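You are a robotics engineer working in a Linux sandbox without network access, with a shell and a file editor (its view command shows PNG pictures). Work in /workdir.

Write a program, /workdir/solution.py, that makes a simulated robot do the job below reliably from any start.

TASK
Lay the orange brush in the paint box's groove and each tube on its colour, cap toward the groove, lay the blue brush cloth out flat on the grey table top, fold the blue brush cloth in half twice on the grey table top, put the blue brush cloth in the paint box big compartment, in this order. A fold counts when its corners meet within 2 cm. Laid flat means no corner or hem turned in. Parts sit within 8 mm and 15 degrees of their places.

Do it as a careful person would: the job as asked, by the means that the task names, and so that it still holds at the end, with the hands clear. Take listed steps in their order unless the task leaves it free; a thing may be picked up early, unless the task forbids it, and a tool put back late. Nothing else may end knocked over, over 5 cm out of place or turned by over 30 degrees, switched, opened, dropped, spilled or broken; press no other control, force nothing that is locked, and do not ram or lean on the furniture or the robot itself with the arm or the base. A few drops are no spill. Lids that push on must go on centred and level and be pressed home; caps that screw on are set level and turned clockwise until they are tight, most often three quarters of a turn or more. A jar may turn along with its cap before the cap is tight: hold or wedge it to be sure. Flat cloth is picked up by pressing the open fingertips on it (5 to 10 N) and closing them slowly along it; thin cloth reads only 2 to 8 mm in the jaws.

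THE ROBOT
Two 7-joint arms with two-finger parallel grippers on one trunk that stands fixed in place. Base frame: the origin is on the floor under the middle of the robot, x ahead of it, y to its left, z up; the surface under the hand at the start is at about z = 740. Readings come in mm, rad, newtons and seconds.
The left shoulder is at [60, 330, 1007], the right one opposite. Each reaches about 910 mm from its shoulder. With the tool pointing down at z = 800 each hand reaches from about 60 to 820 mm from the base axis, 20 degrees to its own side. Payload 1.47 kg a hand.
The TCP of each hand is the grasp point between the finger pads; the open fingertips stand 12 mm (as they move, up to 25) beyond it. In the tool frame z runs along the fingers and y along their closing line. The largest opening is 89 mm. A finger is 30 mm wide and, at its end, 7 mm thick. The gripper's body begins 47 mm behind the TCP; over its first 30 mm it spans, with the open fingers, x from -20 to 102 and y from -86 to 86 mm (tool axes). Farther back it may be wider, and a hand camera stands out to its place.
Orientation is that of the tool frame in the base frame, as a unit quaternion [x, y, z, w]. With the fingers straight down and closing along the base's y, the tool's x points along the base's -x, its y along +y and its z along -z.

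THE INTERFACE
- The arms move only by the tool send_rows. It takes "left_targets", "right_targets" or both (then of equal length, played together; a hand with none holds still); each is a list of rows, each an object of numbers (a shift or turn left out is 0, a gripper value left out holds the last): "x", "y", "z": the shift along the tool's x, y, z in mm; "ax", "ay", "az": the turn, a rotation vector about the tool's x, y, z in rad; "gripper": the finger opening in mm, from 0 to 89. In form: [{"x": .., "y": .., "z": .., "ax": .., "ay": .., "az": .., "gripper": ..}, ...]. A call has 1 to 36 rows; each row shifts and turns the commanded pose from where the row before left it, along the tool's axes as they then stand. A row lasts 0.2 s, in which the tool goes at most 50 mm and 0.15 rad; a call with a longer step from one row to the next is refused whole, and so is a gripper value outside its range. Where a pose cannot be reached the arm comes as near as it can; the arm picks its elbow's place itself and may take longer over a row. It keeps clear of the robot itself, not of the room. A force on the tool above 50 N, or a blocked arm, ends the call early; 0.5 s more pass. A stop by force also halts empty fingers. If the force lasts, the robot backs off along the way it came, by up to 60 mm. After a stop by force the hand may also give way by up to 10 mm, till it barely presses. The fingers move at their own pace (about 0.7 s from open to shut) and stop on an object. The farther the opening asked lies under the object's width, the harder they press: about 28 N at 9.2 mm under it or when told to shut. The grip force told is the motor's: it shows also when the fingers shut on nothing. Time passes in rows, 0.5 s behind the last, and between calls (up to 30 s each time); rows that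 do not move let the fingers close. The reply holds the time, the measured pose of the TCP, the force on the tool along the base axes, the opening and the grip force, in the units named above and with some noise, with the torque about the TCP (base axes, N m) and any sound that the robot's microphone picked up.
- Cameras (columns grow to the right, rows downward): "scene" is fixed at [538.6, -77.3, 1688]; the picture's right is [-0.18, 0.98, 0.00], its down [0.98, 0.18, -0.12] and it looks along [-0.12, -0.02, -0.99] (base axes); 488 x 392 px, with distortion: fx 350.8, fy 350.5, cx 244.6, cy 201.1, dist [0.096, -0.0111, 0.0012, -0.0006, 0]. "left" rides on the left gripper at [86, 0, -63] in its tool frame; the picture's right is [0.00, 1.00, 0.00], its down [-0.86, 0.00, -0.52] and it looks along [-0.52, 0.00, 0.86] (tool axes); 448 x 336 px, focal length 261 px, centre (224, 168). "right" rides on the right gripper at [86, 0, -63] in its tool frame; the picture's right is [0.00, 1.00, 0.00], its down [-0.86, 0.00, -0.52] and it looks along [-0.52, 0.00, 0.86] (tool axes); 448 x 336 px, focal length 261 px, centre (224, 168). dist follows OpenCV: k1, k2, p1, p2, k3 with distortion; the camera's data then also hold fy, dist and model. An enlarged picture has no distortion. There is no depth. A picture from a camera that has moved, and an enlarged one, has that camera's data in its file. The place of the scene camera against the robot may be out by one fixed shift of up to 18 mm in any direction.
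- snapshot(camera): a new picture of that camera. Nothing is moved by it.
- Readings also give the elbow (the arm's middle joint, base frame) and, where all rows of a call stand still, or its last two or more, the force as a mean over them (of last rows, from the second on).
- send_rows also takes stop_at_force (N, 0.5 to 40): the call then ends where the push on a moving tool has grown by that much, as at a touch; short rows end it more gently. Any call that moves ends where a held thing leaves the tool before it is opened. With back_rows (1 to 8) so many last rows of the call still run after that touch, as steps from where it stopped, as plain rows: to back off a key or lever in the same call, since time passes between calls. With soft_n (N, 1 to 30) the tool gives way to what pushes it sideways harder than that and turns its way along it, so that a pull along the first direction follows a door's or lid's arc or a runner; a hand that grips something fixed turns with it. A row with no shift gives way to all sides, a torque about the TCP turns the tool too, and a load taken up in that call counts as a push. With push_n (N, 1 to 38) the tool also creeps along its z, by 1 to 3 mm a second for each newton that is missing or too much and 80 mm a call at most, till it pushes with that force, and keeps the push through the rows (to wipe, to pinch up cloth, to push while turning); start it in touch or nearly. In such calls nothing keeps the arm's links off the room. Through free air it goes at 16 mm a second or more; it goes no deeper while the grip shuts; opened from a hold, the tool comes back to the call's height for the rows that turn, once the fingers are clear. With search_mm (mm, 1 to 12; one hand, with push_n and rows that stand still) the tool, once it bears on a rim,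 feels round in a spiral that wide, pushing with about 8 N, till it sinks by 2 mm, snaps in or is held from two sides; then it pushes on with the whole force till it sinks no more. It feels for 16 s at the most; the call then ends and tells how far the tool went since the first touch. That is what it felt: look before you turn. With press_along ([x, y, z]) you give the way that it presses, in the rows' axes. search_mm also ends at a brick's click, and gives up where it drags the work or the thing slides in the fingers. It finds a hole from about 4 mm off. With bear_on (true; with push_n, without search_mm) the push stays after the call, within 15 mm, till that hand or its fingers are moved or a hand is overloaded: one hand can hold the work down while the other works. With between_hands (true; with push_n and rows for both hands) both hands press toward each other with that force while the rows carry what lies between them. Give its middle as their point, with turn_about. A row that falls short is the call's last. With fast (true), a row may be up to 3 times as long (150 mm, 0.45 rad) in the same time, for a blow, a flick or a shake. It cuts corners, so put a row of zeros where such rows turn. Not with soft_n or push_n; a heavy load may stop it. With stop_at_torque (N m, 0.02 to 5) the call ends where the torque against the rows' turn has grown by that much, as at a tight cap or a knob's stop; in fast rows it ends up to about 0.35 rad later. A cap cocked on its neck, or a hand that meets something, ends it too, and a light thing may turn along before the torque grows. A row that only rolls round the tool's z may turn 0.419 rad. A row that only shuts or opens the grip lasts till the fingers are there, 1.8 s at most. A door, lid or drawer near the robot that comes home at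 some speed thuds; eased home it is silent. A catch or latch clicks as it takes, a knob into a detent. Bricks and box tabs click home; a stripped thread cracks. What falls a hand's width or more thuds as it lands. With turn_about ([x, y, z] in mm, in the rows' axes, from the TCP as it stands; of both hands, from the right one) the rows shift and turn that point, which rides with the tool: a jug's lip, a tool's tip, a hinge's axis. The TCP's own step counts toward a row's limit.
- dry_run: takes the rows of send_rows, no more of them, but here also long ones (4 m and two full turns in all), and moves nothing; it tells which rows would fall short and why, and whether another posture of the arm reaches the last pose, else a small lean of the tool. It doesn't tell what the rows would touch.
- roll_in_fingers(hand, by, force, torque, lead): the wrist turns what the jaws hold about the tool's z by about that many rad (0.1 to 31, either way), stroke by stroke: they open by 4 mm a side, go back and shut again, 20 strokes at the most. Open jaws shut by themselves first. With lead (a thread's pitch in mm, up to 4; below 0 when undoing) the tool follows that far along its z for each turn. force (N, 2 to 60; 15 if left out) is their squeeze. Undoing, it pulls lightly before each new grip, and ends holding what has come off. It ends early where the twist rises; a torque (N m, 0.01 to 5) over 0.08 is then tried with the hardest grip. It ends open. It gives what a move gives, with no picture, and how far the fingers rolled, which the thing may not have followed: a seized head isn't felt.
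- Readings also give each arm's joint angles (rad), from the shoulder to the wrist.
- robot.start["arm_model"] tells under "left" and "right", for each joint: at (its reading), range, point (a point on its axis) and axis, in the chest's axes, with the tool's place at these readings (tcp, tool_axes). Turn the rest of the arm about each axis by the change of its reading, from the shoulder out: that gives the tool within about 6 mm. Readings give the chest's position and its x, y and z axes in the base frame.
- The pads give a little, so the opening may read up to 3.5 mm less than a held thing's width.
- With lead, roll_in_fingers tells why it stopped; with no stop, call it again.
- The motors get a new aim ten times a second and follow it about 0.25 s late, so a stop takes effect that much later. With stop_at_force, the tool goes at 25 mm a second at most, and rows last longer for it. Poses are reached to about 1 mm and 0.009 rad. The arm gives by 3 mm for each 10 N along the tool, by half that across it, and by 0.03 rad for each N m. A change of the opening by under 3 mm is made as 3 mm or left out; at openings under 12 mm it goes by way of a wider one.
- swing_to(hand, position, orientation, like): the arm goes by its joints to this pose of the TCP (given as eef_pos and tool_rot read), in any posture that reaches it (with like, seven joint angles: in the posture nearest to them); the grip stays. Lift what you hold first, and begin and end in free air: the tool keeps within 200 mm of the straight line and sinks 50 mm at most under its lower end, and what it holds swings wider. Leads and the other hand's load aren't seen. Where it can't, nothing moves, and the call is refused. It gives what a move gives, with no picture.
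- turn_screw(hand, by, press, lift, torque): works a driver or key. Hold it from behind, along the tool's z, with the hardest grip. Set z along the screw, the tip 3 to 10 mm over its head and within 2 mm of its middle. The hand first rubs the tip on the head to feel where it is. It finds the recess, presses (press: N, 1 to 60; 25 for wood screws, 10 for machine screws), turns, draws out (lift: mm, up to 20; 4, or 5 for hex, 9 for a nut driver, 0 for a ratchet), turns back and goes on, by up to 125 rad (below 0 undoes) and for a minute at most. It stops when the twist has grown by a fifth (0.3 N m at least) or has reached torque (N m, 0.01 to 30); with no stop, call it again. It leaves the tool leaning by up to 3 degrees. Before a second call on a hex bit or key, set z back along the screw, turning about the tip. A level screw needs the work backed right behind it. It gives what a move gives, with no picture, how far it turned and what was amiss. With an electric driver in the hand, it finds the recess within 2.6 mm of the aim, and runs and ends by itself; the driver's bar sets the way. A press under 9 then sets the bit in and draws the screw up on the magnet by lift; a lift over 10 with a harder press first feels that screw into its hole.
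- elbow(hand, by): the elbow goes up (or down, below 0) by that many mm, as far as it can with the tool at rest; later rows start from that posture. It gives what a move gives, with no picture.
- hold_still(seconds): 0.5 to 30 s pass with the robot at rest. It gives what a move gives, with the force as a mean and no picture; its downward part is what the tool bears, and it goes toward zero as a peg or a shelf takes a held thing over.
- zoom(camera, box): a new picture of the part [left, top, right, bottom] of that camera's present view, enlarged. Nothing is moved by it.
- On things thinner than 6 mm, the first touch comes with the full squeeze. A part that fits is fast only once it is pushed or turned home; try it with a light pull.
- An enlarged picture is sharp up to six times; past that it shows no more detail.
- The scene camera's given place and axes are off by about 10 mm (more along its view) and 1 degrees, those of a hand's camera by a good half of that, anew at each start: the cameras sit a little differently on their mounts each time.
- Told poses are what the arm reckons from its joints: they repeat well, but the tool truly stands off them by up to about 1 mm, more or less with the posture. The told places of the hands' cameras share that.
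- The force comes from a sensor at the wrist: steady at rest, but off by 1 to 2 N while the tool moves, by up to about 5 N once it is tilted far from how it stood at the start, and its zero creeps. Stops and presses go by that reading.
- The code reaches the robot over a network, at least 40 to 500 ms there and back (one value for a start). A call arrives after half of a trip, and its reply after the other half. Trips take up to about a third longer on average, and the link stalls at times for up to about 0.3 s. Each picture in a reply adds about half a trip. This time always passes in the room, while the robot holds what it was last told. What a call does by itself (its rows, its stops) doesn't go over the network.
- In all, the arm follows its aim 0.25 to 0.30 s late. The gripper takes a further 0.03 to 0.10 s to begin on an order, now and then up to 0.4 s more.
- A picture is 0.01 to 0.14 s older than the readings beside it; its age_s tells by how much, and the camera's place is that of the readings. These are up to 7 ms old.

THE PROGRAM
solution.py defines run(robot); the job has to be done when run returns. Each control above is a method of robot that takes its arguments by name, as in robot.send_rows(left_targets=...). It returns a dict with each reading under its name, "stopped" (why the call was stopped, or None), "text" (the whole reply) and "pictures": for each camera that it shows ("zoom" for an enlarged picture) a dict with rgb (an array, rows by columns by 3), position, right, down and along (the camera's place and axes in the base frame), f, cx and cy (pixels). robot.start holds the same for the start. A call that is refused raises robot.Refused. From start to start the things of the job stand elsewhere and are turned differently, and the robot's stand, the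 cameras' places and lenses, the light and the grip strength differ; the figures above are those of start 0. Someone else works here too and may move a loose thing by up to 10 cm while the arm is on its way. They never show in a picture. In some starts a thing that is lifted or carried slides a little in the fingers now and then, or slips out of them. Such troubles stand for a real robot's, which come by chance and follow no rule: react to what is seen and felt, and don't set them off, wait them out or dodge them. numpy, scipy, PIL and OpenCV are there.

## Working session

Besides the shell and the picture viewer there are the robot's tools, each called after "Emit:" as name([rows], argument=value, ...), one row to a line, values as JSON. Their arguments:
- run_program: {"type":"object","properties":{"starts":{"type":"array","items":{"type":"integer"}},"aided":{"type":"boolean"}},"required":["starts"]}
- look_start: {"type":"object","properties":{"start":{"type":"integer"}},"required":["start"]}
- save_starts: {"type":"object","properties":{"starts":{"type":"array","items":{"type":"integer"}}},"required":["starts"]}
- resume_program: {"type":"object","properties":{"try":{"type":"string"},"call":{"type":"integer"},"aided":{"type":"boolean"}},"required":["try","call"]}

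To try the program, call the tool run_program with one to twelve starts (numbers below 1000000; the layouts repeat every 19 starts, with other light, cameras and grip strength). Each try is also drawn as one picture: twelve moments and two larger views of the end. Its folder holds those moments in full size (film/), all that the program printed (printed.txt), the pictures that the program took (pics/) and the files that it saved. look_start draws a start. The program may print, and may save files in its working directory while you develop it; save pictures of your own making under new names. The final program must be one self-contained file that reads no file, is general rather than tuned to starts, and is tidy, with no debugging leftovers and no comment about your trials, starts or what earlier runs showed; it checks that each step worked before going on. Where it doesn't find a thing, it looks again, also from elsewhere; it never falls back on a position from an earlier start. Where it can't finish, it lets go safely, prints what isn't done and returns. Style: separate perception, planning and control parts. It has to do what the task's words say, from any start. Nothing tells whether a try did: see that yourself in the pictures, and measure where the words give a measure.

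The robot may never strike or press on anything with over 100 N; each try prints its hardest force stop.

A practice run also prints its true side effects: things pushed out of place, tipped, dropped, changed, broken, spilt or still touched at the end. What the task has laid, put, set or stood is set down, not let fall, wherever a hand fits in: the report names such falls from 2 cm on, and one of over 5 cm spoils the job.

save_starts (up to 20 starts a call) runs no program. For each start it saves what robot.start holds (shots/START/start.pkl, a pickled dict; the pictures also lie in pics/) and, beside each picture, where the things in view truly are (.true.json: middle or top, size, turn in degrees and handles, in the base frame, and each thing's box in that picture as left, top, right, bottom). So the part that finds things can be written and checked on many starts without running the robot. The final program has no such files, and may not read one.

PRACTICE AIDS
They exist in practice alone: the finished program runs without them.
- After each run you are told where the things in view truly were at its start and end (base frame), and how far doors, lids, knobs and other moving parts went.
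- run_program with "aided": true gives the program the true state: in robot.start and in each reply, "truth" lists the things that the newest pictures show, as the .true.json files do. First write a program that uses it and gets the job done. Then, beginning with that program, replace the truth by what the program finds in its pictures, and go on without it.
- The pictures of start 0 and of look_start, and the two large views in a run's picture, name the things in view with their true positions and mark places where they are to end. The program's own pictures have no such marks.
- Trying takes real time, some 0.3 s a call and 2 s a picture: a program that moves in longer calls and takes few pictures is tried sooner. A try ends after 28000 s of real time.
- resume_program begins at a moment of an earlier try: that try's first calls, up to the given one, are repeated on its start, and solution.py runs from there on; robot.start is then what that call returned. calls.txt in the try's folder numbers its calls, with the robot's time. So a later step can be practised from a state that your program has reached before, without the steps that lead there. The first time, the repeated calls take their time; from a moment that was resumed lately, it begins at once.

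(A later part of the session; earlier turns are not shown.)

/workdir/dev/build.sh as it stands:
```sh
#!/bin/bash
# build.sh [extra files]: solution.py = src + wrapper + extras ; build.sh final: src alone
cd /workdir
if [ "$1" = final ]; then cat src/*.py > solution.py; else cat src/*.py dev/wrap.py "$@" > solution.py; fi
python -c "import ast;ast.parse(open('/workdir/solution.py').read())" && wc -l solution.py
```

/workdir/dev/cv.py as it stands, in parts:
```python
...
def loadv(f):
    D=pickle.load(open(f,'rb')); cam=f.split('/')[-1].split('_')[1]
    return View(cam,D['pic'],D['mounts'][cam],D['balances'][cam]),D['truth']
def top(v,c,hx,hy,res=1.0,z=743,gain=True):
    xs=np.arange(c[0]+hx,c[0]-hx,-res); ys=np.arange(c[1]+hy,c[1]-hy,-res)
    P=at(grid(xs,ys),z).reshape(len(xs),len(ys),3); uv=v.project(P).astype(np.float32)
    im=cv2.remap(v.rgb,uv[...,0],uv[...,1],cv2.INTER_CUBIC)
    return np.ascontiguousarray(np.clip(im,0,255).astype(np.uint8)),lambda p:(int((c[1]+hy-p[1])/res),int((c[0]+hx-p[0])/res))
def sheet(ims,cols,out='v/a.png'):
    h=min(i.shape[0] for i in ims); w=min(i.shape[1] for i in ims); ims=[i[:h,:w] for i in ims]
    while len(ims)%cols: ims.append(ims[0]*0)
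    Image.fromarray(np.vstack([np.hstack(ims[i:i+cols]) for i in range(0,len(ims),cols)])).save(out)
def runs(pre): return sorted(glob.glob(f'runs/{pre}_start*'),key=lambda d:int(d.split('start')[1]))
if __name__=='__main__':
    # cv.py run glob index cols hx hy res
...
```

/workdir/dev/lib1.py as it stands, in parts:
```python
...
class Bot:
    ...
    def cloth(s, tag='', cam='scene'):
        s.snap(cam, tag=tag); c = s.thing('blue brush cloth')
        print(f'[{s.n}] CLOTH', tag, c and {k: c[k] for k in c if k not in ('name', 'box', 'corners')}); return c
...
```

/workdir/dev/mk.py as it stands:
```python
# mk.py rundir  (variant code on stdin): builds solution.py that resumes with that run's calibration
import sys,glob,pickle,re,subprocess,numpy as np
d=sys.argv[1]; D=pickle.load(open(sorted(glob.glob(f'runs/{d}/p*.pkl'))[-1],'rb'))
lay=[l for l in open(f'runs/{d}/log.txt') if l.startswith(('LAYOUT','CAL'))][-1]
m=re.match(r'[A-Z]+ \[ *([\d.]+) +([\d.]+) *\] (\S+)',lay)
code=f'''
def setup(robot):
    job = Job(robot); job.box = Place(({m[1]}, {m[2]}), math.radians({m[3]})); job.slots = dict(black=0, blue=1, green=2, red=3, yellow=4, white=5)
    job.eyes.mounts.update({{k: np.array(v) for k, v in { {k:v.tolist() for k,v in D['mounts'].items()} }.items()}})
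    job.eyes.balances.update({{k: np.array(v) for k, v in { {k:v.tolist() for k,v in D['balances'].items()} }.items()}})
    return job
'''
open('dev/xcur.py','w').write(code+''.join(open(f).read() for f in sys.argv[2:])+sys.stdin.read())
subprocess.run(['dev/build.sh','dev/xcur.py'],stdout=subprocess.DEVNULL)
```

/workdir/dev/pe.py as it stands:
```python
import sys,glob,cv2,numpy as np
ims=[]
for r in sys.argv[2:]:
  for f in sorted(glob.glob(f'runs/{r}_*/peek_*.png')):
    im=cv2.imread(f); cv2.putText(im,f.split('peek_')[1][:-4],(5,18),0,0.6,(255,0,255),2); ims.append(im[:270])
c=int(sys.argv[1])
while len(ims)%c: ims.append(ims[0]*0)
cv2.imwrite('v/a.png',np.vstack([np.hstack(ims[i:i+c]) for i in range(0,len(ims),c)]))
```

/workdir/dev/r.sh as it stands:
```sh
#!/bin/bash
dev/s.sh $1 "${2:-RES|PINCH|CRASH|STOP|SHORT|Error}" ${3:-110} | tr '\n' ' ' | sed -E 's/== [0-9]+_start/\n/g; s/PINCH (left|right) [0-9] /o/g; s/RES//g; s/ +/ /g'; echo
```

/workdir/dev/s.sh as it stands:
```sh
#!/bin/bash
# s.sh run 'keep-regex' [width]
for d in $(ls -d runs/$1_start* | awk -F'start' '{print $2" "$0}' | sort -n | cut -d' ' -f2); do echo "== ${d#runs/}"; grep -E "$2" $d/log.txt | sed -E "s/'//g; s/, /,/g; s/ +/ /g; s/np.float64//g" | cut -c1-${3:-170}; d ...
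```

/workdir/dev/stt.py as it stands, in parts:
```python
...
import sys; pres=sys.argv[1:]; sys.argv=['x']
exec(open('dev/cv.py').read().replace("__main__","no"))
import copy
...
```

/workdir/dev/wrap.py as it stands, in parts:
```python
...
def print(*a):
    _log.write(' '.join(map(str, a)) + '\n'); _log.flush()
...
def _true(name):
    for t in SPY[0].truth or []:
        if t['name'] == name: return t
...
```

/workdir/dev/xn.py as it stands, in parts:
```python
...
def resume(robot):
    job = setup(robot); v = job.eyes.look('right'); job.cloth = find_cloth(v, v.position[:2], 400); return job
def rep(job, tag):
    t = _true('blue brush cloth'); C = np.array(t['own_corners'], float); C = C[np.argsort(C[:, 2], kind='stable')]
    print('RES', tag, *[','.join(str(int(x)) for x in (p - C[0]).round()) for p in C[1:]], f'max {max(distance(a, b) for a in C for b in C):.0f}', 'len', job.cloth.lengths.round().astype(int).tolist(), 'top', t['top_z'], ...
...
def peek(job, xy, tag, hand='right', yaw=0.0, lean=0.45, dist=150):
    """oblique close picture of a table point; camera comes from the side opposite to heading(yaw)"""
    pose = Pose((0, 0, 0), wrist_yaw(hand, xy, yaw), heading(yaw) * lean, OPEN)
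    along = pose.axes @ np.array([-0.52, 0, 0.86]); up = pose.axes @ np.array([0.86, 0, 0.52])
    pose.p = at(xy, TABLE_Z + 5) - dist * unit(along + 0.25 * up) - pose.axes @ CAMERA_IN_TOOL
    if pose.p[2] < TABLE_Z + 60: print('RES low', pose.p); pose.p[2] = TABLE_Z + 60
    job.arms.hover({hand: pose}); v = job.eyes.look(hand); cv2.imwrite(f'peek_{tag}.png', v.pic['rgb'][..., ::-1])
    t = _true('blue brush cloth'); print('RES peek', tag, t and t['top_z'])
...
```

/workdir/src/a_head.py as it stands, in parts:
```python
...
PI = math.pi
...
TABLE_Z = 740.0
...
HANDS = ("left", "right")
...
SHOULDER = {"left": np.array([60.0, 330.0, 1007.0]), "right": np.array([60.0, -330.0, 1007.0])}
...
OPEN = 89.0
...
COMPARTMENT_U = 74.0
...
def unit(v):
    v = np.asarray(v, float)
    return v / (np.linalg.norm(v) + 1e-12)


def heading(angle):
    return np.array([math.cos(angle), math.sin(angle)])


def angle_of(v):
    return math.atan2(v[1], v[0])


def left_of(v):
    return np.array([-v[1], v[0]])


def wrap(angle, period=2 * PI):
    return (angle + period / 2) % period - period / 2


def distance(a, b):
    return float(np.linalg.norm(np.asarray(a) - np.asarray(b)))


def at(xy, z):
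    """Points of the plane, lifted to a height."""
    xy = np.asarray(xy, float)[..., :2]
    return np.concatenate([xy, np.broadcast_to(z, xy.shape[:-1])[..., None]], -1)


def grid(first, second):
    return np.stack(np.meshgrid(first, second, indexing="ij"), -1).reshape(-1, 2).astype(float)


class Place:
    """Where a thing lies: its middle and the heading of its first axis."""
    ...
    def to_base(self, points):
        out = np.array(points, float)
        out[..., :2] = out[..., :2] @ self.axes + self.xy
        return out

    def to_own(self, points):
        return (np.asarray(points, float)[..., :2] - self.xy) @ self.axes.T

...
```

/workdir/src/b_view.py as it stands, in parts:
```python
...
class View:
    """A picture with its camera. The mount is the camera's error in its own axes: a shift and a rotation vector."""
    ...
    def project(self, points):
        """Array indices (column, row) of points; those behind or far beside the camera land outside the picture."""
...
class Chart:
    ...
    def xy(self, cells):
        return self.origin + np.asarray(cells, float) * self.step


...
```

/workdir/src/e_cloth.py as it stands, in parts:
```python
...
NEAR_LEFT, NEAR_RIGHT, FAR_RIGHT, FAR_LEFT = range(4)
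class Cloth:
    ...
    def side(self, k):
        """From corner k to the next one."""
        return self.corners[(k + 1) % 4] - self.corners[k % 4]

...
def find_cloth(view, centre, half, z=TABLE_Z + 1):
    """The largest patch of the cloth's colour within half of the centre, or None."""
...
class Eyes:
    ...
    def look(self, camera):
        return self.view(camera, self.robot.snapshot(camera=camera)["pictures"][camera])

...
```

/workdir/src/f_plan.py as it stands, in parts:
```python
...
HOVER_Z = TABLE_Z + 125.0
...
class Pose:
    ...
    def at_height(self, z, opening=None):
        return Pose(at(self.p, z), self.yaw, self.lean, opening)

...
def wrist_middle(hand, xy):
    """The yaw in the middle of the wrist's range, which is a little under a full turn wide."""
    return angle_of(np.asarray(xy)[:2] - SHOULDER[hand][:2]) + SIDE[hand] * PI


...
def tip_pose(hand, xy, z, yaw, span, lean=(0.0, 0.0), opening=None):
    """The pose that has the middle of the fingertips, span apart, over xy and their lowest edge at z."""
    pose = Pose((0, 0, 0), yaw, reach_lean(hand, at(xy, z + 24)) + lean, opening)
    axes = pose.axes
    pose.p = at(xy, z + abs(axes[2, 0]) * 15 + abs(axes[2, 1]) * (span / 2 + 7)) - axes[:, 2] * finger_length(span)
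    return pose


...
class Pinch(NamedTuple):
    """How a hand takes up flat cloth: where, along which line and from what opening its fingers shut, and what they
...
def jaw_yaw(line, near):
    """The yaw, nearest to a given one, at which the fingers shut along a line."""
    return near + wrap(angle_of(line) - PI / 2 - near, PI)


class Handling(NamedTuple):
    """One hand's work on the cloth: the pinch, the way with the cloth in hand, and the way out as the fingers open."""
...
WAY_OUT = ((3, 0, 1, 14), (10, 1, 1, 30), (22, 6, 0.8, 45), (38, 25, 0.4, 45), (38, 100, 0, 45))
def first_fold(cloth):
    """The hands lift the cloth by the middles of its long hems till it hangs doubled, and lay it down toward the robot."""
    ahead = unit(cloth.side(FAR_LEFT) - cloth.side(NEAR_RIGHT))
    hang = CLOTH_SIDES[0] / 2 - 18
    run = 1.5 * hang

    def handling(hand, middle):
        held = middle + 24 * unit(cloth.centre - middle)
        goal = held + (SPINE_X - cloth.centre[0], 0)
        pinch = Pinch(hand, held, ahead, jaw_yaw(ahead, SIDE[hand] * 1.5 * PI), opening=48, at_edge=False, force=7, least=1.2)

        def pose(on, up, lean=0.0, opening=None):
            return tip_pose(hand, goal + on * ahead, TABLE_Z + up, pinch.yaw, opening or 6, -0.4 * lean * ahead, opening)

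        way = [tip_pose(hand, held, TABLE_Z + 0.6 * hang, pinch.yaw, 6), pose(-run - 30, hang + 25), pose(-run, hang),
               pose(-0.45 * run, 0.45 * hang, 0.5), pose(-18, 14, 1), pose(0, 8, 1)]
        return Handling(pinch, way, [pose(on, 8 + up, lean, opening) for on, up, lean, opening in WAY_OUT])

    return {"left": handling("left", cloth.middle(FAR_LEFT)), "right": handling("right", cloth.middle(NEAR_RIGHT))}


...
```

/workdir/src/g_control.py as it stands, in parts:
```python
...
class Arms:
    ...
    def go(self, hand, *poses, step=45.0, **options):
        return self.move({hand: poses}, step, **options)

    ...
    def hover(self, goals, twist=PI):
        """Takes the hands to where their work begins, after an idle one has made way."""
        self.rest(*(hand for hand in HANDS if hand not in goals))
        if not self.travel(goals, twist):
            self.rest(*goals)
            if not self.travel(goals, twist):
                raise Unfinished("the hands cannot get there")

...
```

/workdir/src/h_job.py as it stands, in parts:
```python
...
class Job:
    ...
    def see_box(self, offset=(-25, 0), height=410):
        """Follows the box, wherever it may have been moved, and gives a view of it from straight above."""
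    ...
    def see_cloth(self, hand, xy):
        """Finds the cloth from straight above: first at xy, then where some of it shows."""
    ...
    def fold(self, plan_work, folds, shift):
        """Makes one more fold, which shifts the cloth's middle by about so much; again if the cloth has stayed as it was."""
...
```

View /workdir/v/a.png

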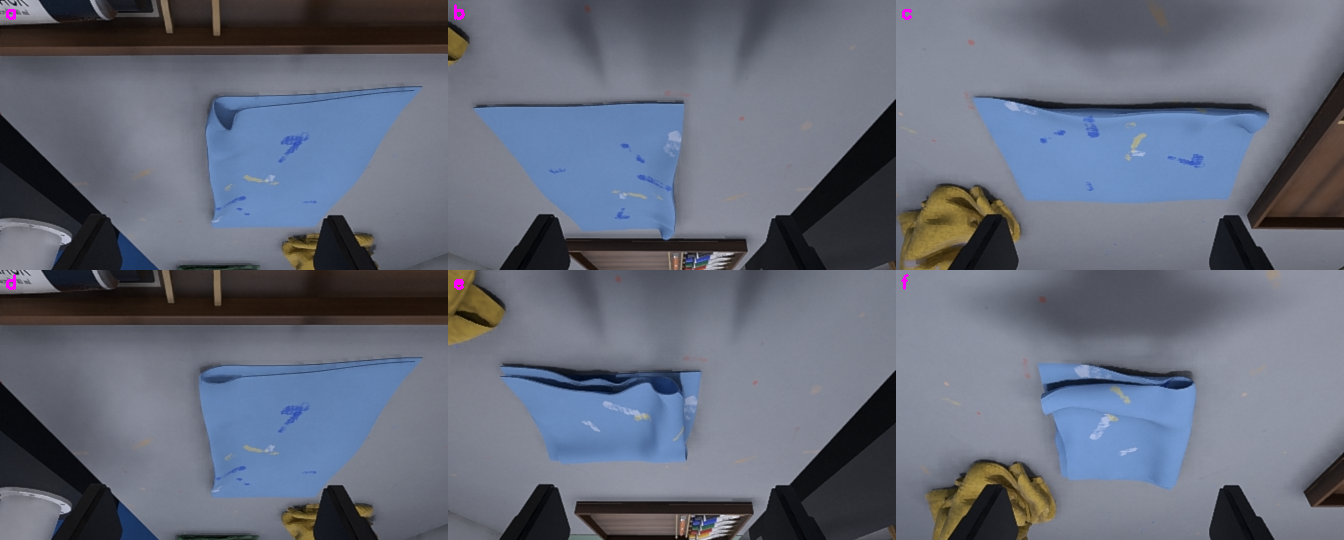

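```bash
cd /workdir && for d in runs/02[2-9]_* runs/03[0-8]_*; do [ -f $d/log.txt ] || continue; r=$(grep -E '^RES (pre|up|end|box|f2)' $d/log.txt | sed -E 's/^RES //; s/ len .*//; s/\[[0-9, ]*\] o[0-9.]+//' | tr '\n' '|' | cut -c1-170); [ -n "$r" ] && echo "${d#runs/} $(sed -n '/^def experiment/,$p' $d/solution.py | tail -n +2 | tr -d '\n' | sed -E 's/ +/ /g; s/job = resume\(robot\);?//; s/job = Job.*fold_once\(\)//' | cut -c1-150) => $r"; done | awk '{k=substr($1,1,3); c[k]++; if (c[k]<=3) print}' | cut -c1-330
```

```text
023_start1  st = STARTS[int(robot.start['left_eef_pos'][0] * 10)]; i1, o1, i2, o2, f2 = VAR[st] job = Job(robot); c = quick_flat(job); D = mid_fold1(job, c, i1,  => f2 (90, 50, 7) -4,11,-6 16,-2,-6 0,-1,-4 max 24 at [392, -278, 747]|
023_start10  st = STARTS[int(robot.start['left_eef_pos'][0] * 10)]; i1, o1, i2, o2, f2 = VAR[st] job = Job(robot); c = quick_flat(job); D = mid_fold1(job, c, i1,  => f2 (120, 70, 10) 0,24,0 5,17,0 20,-23,0 max 51 at [401, -279, 741]|
023_start12  st = STARTS[int(robot.start['left_eef_pos'][0] * 10)]; i1, o1, i2, o2, f2 = VAR[st] job = Job(robot); c = quick_flat(job); D = mid_fold1(job, c, i1,  => f2 (140, 70, 10) -20,58,-12 -3,58,-12 -2,0,-12 max 63 at [437, -288, 753]|
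025_start0  a, b, c = VAR[STARTS[int(robot.start['left_eef_pos'][0] * 10)]] job = Job(robot); flat(job); mid_fold1(job, *a, look=True); mid_fold2(job, *b, look=T => f2 (20, 50, 9, 0) -95,26,0 -116,-73,0 1,0,2 max 138|
025_start1  a, b, c = VAR[STARTS[int(robot.start['left_eef_pos'][0] * 10)]] job = Job(robot); flat(job); mid_fold1(job, *a, look=True); mid_fold2(job, *b, look=T => f2 (20, 50, 9, 0) -13,-47,0 -124,-76,0 9,1,2 max 154|
025_start10  a, b, c = VAR[STARTS[int(robot.start['left_eef_pos'][0] * 10)]] job = Job(robot); flat(job); mid_fold1(job, *a, look=True); mid_fold2(job, *b, look=T => f2 (26, 50, 12, 0.05) -16,-40,0 -114,-73,0 11,1,1 max 145|
028_start0  st = STARTS[int(robot.start['left_eef_pos'][0] * 10)]; v = VAR[st] job = Job(robot); flat(job); mid_fold1(job, 24, 48, spine_x=340) if st in (9, 10,  => f2 (90, 52, 0.6) 3,5,4 4,-4,-3 6,-6,-1 max 12|
028_start1  st = STARTS[int(robot.start['left_eef_pos'][0] * 10)]; v = VAR[st] job = Job(robot); flat(job); mid_fold1(job, 24, 48, spine_x=340) if st in (9, 10,  => f2 (90, 52, 0.9) 3,5,2 1,-4,-3 3,-6,-1 max 11|
028_start18  st = STARTS[int(robot.start['left_eef_pos'][0] * 10)]; v = VAR[st] job = Job(robot); flat(job); mid_fold1(job, 24, 48, spine_x=340) if st in (9, 10,  => f2 (75, 56, 0.6) 4,9,4 -2,-5,-7 1,-7,-5 max 19|
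029_start1   carry2(job, *spine(job), 70, 12, 12) => pre o81.6 b 0,0,0 | 2,-2,2 -1,4,3 2,9,5 max 11|press o83.8 b 1,0,0 | 1,-2,2 -2,4,3 2,9,6 max 12|up15 o6.4 b 2,-16,0 | 2,-3,2 2,5,3 1,17,5 max 20|end  b -3,88,0 | 2,-2,2 4
030_start1   side_cam(job, job.cloth.centre[1] + 40, 230); carry2(job, *spine(job), 70, 12, 12) => pre o81.6 b 0,0,0 | 2,-2,2 -1,4,3 2,9,5 max 11|press o83.8 b 1,0,0 | 1,-2,2 -1,4,3 2,9,6 max 12|up15 o9.9 b 6,-6,0 | 1,-3,2 -1,3,3 1,11,9 max 16|end  b -2,87,0 | 1,-3,2 0
031_start1   carry2(job, *edge(job, NEAR_RIGHT, 115), 60, 12, 12, up=90, run=100) => pre o71.7 b 0,0,0 | 2,-2,2 -1,4,3 2,9,5 max 11|press o73.6 b 1,0,0 | 1,-2,2 -2,4,3 1,9,5 max 11|up15 o4.8 b -22,42,25 | 6,-10,12 10,7,34 9,35,29 max 48|end  b -29,-75,0 |
032_start1   carry2(job, *edge(job, FAR_RIGHT, 55), 50, 12, 12, up=120, run=100, near_yaw=-PI/2) => pre o61.4 b 0,0,0 | 2,-2,2 -1,4,3 2,9,5 max 11|press o63.4 b 1,0,0 | 1,-2,2 -2,4,4 1,9,6 max 12|up15 o3.5 b -4,1,0 | -21,16,27 -34,21,13 -47,10,45 max 66|end  b 86,-12,0 
033_start1   carry2(job, *edge(job, NEAR_LEFT, 70), 60, 12, 12, up=110, run=60, near_yaw=-PI/2) => pre o71.7 b 0,0,0 | 2,-2,2 -1,4,3 2,9,5 max 11|press o73.6 b 0,0,0 | 2,-2,2 -1,4,3 2,9,5 max 11|up15 o4.8 b -3,0,0 | 2,-2,2 0,4,3 -3,6,6 max 10|end  b -97,30,0 | 6,-12,1 
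034_start1   c = job.cloth; carry2(job, c.corners[0], unit(c.corners[2] - c.corners[0]), 65, 8, 12, up=120, run=60, near_yaw=-0.75 * PI) => pre o73.0 b 0,0,0 | 2,-2,2 -1,4,3 2,9,5 max 11|press o74.2 b 0,0,0 | 2,-2,2 -1,4,3 2,9,6 max 12|up15 o4.5 b -2,4,0 | 2,-2,2 -1,3,3 2,8,6 max 11|end  b -93,74,0 | 1,-2,2 -
035_start1   put(job) => box {} -17,24,8 -11,4,12 -30,9,16 max 35|
036_start0  st = STARTS[int(robot.start['left_eef_pos'][0] * 10)]; v = VAR[st]  fold2(job, lead=v[0], turn=v[1]); put(job); job.see_layout(); job.check_parts();  => f2 {'lead': 52, 'turn': 0.0} 3,-1,2 3,-5,3 11,5,5 max 13|box {} 19,-42,0 -12,-10,3 21,-38,12 max 46|
036_start1  st = STARTS[int(robot.start['left_eef_pos'][0] * 10)]; v = VAR[st]  fold2(job, lead=v[0], turn=v[1]); put(job); job.see_layout(); job.check_parts();  => f2 {'lead': 52, 'turn': 0.0} 2,-3,2 6,-5,3 11,1,6 max 13|box {} 23,-24,0 36,-76,24 45,-85,41 max 105|
036_start10  st = STARTS[int(robot.start['left_eef_pos'][0] * 10)]; v = VAR[st]  fold2(job, lead=v[0], turn=v[1]); put(job); job.see_layout(); job.check_parts();  => f2 {'lead': 56, 'turn': 0.07} 2,-2,2 3,3,4 6,8,5 max 11|box {} 13,-18,1 -16,1,4 -25,2,5 max 43|
037_start9   spine_drag(job, 50, 12, 12, 45) => pre o61.6 1,-2,2 -1,-5,3 4,1,6 m8|up o5.1 1,-2,2 0,-4,3 6,4,7 m11|end  0,0,2 -6,1,3 12,27,6 m32|
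038_start9   c = job.cloth drag(job, 'left', c.corners[0], unit(c.corners[2] - c.corners[0]), 65, 8, 12, lambda u, v: [(u, v + 40, 55, 0, 0), (0, -190, 55, -0.3, => pre o72.8 1,-2,2 -1,-5,3 4,1,6 m8|up o4.8 2,-2,2 0,-5,3 6,2,6 m10|end  -2,1,2 -2,-1,3 7,6,5 m12|
```

```bash
cd /workdir && for d in runs/044_* runs/040_* runs/039_*; do echo -n "${d#runs/0}:$(grep -A2 -E 'PIC right see_cloth-fold(-e|_once)' $d/log.txt | grep TRUE | head -1 | sed -E 's/.*\]\] ([0-9]+).*/\1/') "; done; python - <<'EOF'
import sys; sys.argv=['x']
exec(open('dev/cv.py').read().replace("__main__","no"))
ims=[]
for d in runs('043')+runs('044'):
    fs=[f for f in sorted(glob.glob(d+'/p*_right_reach_cloth-handle_cloth-fold.pkl'))]
    v,_=loadv(fs[1]); v0,_=loadv([f for f in sorted(glob.glob(d+'/p*_right_see_cloth-fold*.pkl'))][0]); c=find_cloth(v0,v0.position[:2],400)
    im,px=top(v,c.corners[0]+(35,-25),60,50,0.7,z=748); g=im.astype(np.float32); g=(g-g.mean())*1.8+150; im=np.clip(g,0,255).astype(np.uint8)
    cv2.putText(im,d.split('start')[1],(3,12),0,0.45,(255,0,255)); ims.append(im)
sheet(ims,10)
EOF
```

```text
44_start314:759 44_start315:763 44_start316:763 44_start317:759 44_start318:759 44_start319:758 44_start320:759 44_start321:758 44_start322:759 44_start323:759 40_start0: 40_start13:759 40_start14:759 40_start15:759 40_start3:759 40_start6:759 39_start0:763 39_start11:759 39_start13: 39_start14:759 39_start15: 39_start16:758 39_start18:759 39_start3:758 39_start4:759 39_start5:758 39_start6: 39_start7:758 
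```

View /workdir/v/a.png

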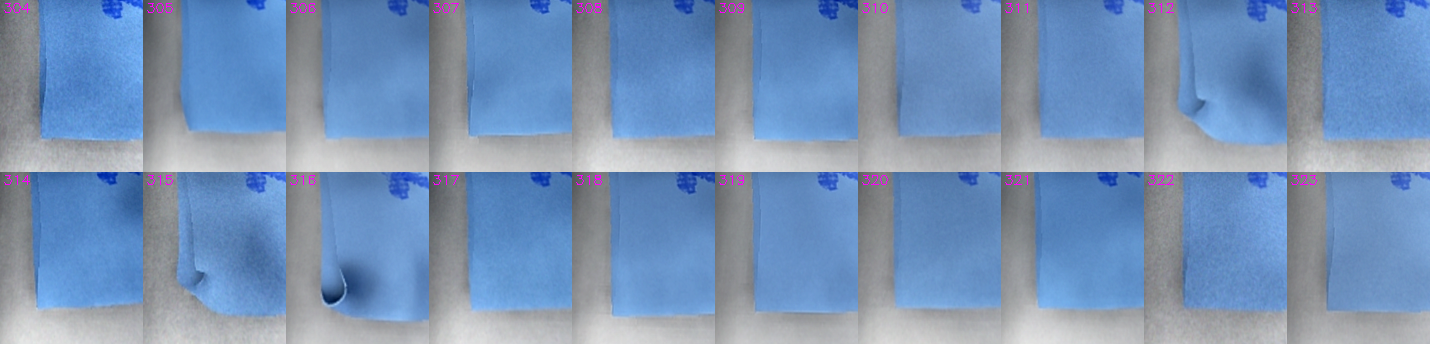

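```bash
cd /workdir && python - <<'EOF'
def sub(p,a,b):
    s=open(p).read(); assert a in s,(p,a); open(p,'w').write(s.replace(a,b))
sub('src/f_plan.py','''till it hangs doubled, and lay it down toward the robot."""''','''till it hangs doubled, and lay it down toward the robot.
    Then they pat the ends of the fold, where the pinch may have left a dent."""''')
sub('src/f_plan.py','''        return Handling(pinch, way, [pose(on, 8 + up, lean, opening) for on, up, lean, opening in WAY_OUT])

    return {"left"''','''        out = [pose(on, 8 + up, lean, opening) for on, up, lean, opening in WAY_OUT[:-1]]
        spot = goal + 4 * ahead + 7 * unit(middle - held)
        pat = [tip_pose(hand, spot + on * ahead, TABLE_Z + up, pinch.yaw, 0, opening=0)
               for on, up in ((30, 55), (0, 50), (0, 14), (0, 6), (0, 2), (0, 2), (0, 8), (0, 100))]
        return Handling(pinch, way, out + pat)

    return {"left"''')
EOF
cat >> dev/xn.py <<'EOF'
def spy_zoom(job, xy, tag, half=62):
    if not hasattr(job, 'sv'): job.sv = job.eyes.look('scene')
    c, r = job.sv.project(at(xy, TABLE_Z)); W, H = job.sv.rgb.shape[1::-1]
    z = job.arms.robot.zoom(camera='scene', box=[int(max(c - half, 0)), int(max(r - half, 0)), int(min(c + half, W)), int(min(r + half, H))])['pictures']['zoom']
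    v = View('scene', z); P = at(grid(np.arange(xy[0] + 150, xy[0] - 120, -1), np.arange(xy[1] + 135, xy[1] - 135, -1)), 750).reshape(270, 270, 3); uv = v.project(P).astype(np.float32)
    cv2.imwrite(f'peek_{tag}.png', np.clip(cv2.remap(v.rgb, uv[..., 0], uv[..., 1], cv2.INTER_CUBIC), 0, 255).astype(np.uint8)[..., ::-1])
def carry3(cloth, box, stations, bite=65.0):
    corner, tip = cloth.corners[NEAR_LEFT], cloth.corners[FAR_RIGHT]
    inward = unit(tip - corner); held = corner + (bite - 3) * inward
    lying = Place(cloth.centre, angle_of(cloth.side(NEAR_RIGHT) - cloth.side(FAR_LEFT)))
    (u0, v0), (u1, v1) = box.to_own(held), lying.to_own(held) + (COMPARTMENT_U + 6, 5)
    turn = wrap(box.yaw - lying.yaw)
    hand = min(HANDS, key=lambda hand: max(distance(p, SHOULDER[hand][:2]) for p in (held, box.to_base((u1, v1)))))
    yaw = jaw_yaw(inward, wrist_middle(hand, box.to_base((u0, v0 / 2))))
    pinch = Pinch(hand, held, inward, yaw, opening=bite + 8, at_edge=True, force=12, least=3.2)
    def pose(u, v, up, twist, lean=0.0, opening=None, on=0.0):
        back = heading(angle_of(inward) + turn + twist)
        return tip_pose(hand, box.to_base((u, v)) - on * back, TABLE_Z + up, yaw + turn + twist, opening or 8, 0.2 * lean * back, opening)
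    S = stations(u0, v0, u1, v1); u, v, z, tw, _ = S[-1]
    return {hand: Handling(pinch, [pose(*s) for s in S], [pose(u, v, z + up, tw, lean, opening, on) for on, up, lean, opening in WAY_OUT])}
def watched(job, work, step=14):
    (h, w), = work.items(); A = job.arms
    A.hover({h: w.pinch.pose(w.pinch.opening).at_height(HOVER_Z, OPEN)}, twist=0.9)
    A.pinch({h: w.pinch}, 0)
    for k, p in enumerate(w.way):
        A.go(h, p, step=step); spy_zoom(job, p.p[:2] + (20, -60), f'{k}'); t = _true('blue brush cloth')
        if t: print('RES', f'w{k}', round(math.degrees(angle_of(np.mean(t['own_corners'], 0)[:2] - p.p[:2])) + 40))
    A.go(h, *w.out, step=12)
    c = job.see_cloth("left", job.box.to_base((COMPARTMENT_U, 0))); rep(job, 'box {}'); spy_zoom(job, c.centre - (15, 0), 'z')
    print('RES in', (job.box.to_own(job.cloth.corners) - (COMPARTMENT_U, 0)).round().astype(int).tolist())
EOF
grep -E 'PIC right see_cloth-fold' runs/044_start314/log.txt runs/044_start322/log.txt
python dev/mk.py 044_start314 dev/xn.py <<'EOF'
def experiment(robot):
    job = resume(robot); job.see_box()
    watched(job, carry3(job.cloth, job.box, lambda u0, v0, u1, v1: [(u0, v0 + 40, 52, 0, 0), (80, -190, 52, -0.55, 0), (105, -60, 52, -0.65, 0), (105, v1 + 20, 52, -0.6, 0),
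        (u1 + 10, v1 - 5, 45, -0.1, 0), (u1, v1, 18, -0.1, 1)]))
EOF
```

```text
runs/044_start314/log.txt:[156] PIC right see_cloth-fold-experiment
runs/044_start314/log.txt:[167] PIC right see_cloth-fold-experiment
runs/044_start322/log.txt:[151] PIC right see_cloth-fold-experiment
runs/044_start322/log.txt:[162] PIC right see_cloth-fold-experiment
```

Emit:
resume_program(try="044_start314", call=167, aided=true)

```text
start 314: the program ran to its end; ended at 464 s after 28 calls; force stops 0; side effects: none; picture: runs/046_start314/film.png
truly, at the start (base frame, mm): white small tube middle [548.0, 246.0, 754.0], turned -90.0 degrees; yellow small tube middle [444.0, 114.0, 754.0], turned 90.0 degrees; red small tube middle [548.0, 114.0, 754.0], turned 90.0 degrees; green small tube middle [444.0, 246.0, 754.0], turned -90.0 degrees; blue small tube middle [496.0, 114.0, 754.0], turned 90.0 degrees; black small tube middle [496.0, 246.0, 754.0], turned -90.0 degrees; orange brush middle [589.0, 180.0, 752.0], turned -90.0 degrees; blue brush cloth middle [764.0, 137.0, 744.0], its own corners [[617.0, 311.0, 760.0], [573.0, 24.0, 748.0], [930.0, -21.0, 741.0], [923.0, 273.0, 741.0]], 94% lying open; grey table top top [573.0, -270.0, 740.0], turned 90.0 degrees; paint box big compartment top [512.0, 180.0, 746.0], turned -90.0 degrees; canvas key middle [493.0, 419.0, 759.0], turned -180.0 degrees; canvas key middle [441.0, 419.0, 759.0], turned -180.0 degrees; canvas key middle [493.0, 499.0, 759.0], turned 180.0 degrees; canvas key middle [389.0, 419.0, 759.0], turned -180.0 degrees; canvas key middle [441.0, 499.0, 759.0], turned 180.0 degrees; key rest middle [415.0, 455.0, 748.0], turned -90.0 degrees
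truly, at the end (base frame, mm): white small tube middle [326.0, 285.0, 754.0], turned -3.0 degrees; yellow small tube middle [324.0, 245.0, 754.0], turned 0.0 degrees; red small tube middle [323.0, 203.0, 754.0], turned 0.0 degrees; green small tube middle [325.0, 159.0, 754.0], turned 0.0 degrees; blue small tube middle [324.0, 116.0, 754.0], turned 0.0 degrees; black small tube middle [325.0, 75.0, 754.0], turned 4.0 degrees; orange brush middle [397.0, 178.0, 752.0], turned -90.0 degrees; blue brush cloth middle [499.0, 168.0, 752.0], its own corners [[535.0, 66.0, 752.0], [543.0, 61.0, 747.0], [531.0, 68.0, 749.0], [532.0, 65.0, 750.0]], 26% lying open; grey table top top [573.0, -270.0, 740.0], turned 90.0 degrees; paint box big compartment top [512.0, 180.0, 746.0], turned -90.0 degrees; folded t-shirt middle [385.0, -693.0, 771.0], turned -89.0 degrees; folded t-shirt middle [393.0, -688.0, 750.0], turned -91.0 degrees; yellow t-shirt middle [644.0, -430.0, 775.0], its own corners (two of the hem, then the upper outer ends) [[563.0, -426.0, 742.0], [639.0, -407.0, 741.0], [660.0, -528.0, 741.0], [583.0, -357.0, 743.0]], the middle of its top edge [735.0, -483.0, 742.0], 17% lying open; paint box middle [438.0, 180.0, 753.0], turned -90.0 degrees
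```

```bash
cd /workdir && dev/r.sh 046 'RES|CRASH|Error|PINCH'; python dev/pe.py 7 046
```

```text
314 o3.6 w0 -21 w1 -61 w2 -62 w3 -62 w4 -34 w5 -30 box {} -12,7,2 -11,4,3 -8,5,5 max 14 len [149,175,155,184] top 794.0 0.26 in [[-54,96],[-122,-37],[30,-125],[109,9]] 
```

View /workdir/v/a.png

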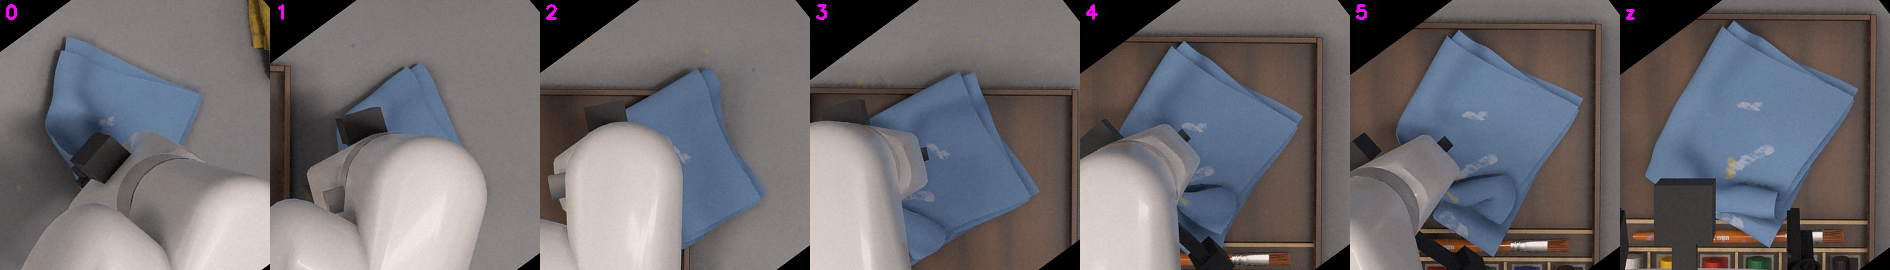

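```bash
cd /workdir && cat >> dev/xn.py <<'EOF'
def carry4(cloth, box, stations, bite=65.0):
    corner, tip = cloth.corners[NEAR_LEFT], cloth.corners[FAR_RIGHT]
    inward = unit(tip - corner); held = corner + (bite - 3) * inward
    lying = Place(cloth.centre, angle_of(cloth.side(NEAR_RIGHT) - cloth.side(FAR_LEFT)))
    (u0, v0), (u1, v1) = box.to_own(held), (COMPARTMENT_U, 0) - left_of(lying.to_own(held))
    turn = wrap(box.yaw - lying.yaw)
    hand = min(HANDS, key=lambda hand: max(distance(p, SHOULDER[hand][:2]) for p in (held, box.to_base((u1, v1)))))
    yaw = jaw_yaw(inward, wrist_middle(hand, box.to_base((u0, v0 / 2))) + PI / 4)
    pinch = Pinch(hand, held, inward, yaw, opening=bite + 8, at_edge=True, force=12, least=3.2)
    def pose(u, v, up, twist, lean=0.0, opening=None, on=0.0):
        back = heading(angle_of(inward) + turn + twist)
        return tip_pose(hand, box.to_base((u, v)) - on * back, TABLE_Z + up, yaw + turn + twist, opening or 8, 0.2 * lean * back, opening)
    S = stations(u0, v0, u1, v1); u, v, z, tw, _ = S[-1]
    return {hand: Handling(pinch, [pose(*s) for s in S], [pose(u, v, z + up, tw, lean, opening, on) for on, up, lean, opening in WAY_OUT])}
def rep_in(job):
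    C = job.box.to_own(job.cloth.corners) - (COMPARTMENT_U, 0); print('RES in', C.round().astype(int).tolist())
EOF
python dev/mk.py 044_start314 dev/xn.py <<'EOF'
def experiment(robot):
    job = resume(robot); job.see_box()
    watched(job, carry4(job.cloth, job.box, lambda u0, v0, u1, v1: [(u0 + 10, v0 + 40, 52, -0.25, 0), (70, -190, 52, -1.1, 0), (80, -40, 52, -1.35, 0),
        (u1 - 12, v1 - 14, 47, -1.7, 0), (u1, v1, 18, -1.7, 1)]))
EOF
```

```text
(no output)
```

Emit:
resume_program(try="044_start314", call=167, aided=true)

```text
start 314: the program ran to its end; ended at 461 s after 26 calls; force stops 0; side effects: none; picture: runs/047_start314/film.png
truly, at the start (base frame, mm): white small tube middle [548.0, 246.0, 754.0], turned -90.0 degrees; yellow small tube middle [444.0, 114.0, 754.0], turned 90.0 degrees; red small tube middle [548.0, 114.0, 754.0], turned 90.0 degrees; green small tube middle [444.0, 246.0, 754.0], turned -90.0 degrees; blue small tube middle [496.0, 114.0, 754.0], turned 90.0 degrees; black small tube middle [496.0, 246.0, 754.0], turned -90.0 degrees; orange brush middle [589.0, 180.0, 752.0], turned -90.0 degrees; blue brush cloth middle [764.0, 137.0, 744.0], its own corners [[617.0, 311.0, 760.0], [573.0, 24.0, 748.0], [930.0, -21.0, 741.0], [923.0, 273.0, 741.0]], 94% lying open; grey table top top [573.0, -270.0, 740.0], turned 90.0 degrees; paint box big compartment top [512.0, 180.0, 746.0], turned -90.0 degrees; canvas key middle [493.0, 419.0, 759.0], turned -180.0 degrees; canvas key middle [441.0, 419.0, 759.0], turned -180.0 degrees; canvas key middle [493.0, 499.0, 759.0], turned 180.0 degrees; canvas key middle [389.0, 419.0, 759.0], turned -180.0 degrees; canvas key middle [441.0, 499.0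, 759.0], turned 180.0 degrees; key rest middle [415.0, 455.0, 748.0], turned -90.0 degrees
truly, at the end (base frame, mm): white small tube middle [326.0, 285.0, 754.0], turned -3.0 degrees; yellow small tube middle [324.0, 245.0, 754.0], turned 0.0 degrees; red small tube middle [323.0, 203.0, 754.0], turned 0.0 degrees; green small tube middle [325.0, 159.0, 754.0], turned 0.0 degrees; blue small tube middle [324.0, 116.0, 754.0], turned 0.0 degrees; black small tube middle [325.0, 75.0, 754.0], turned 4.0 degrees; orange brush middle [397.0, 178.0, 752.0], turned -90.0 degrees; blue brush cloth middle [498.0, 186.0, 752.0], its own corners [[409.0, 129.0, 760.0], [415.0, 99.0, 747.0], [415.0, 124.0, 749.0], [411.0, 130.0, 758.0]], 27% lying open; grey table top top [573.0, -270.0, 740.0], turned 90.0 degrees; paint box big compartment top [512.0, 180.0, 746.0], turned -90.0 degrees; folded t-shirt middle [385.0, -693.0, 771.0], turned -89.0 degrees; folded t-shirt middle [393.0, -688.0, 750.0], turned -91.0 degrees; yellow t-shirt middle [644.0, -430.0, 775.0], its own corners (two of the hem, then the upper outer ends) [[563.0, -426.0, 742.0], [639.0, -407.0, 741.0], [660.0, -528.0, 741.0], [583.0, -357.0, 743.0]], the middle of its top edge [735.0, -483.0, 742.0], 17% lying open; paint box middle [438.0, 180.0, 753.0], turned -90.0 degrees
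```

```bash
cd /workdir && dev/r.sh 047 'RES|CRASH|Error|PINCH'; python dev/pe.py 6 047
```

```text
314 o3.6 w0 -28 w1 -79 w2 -91 w3 -101 w4 -103 box {} 0,25,2 -4,31,11 -6,30,13 max 33 len [205,155,174,153] top 785.0 0.27 in [[-70,118],[-112,-82],[43,-94],[77,77]] 
```

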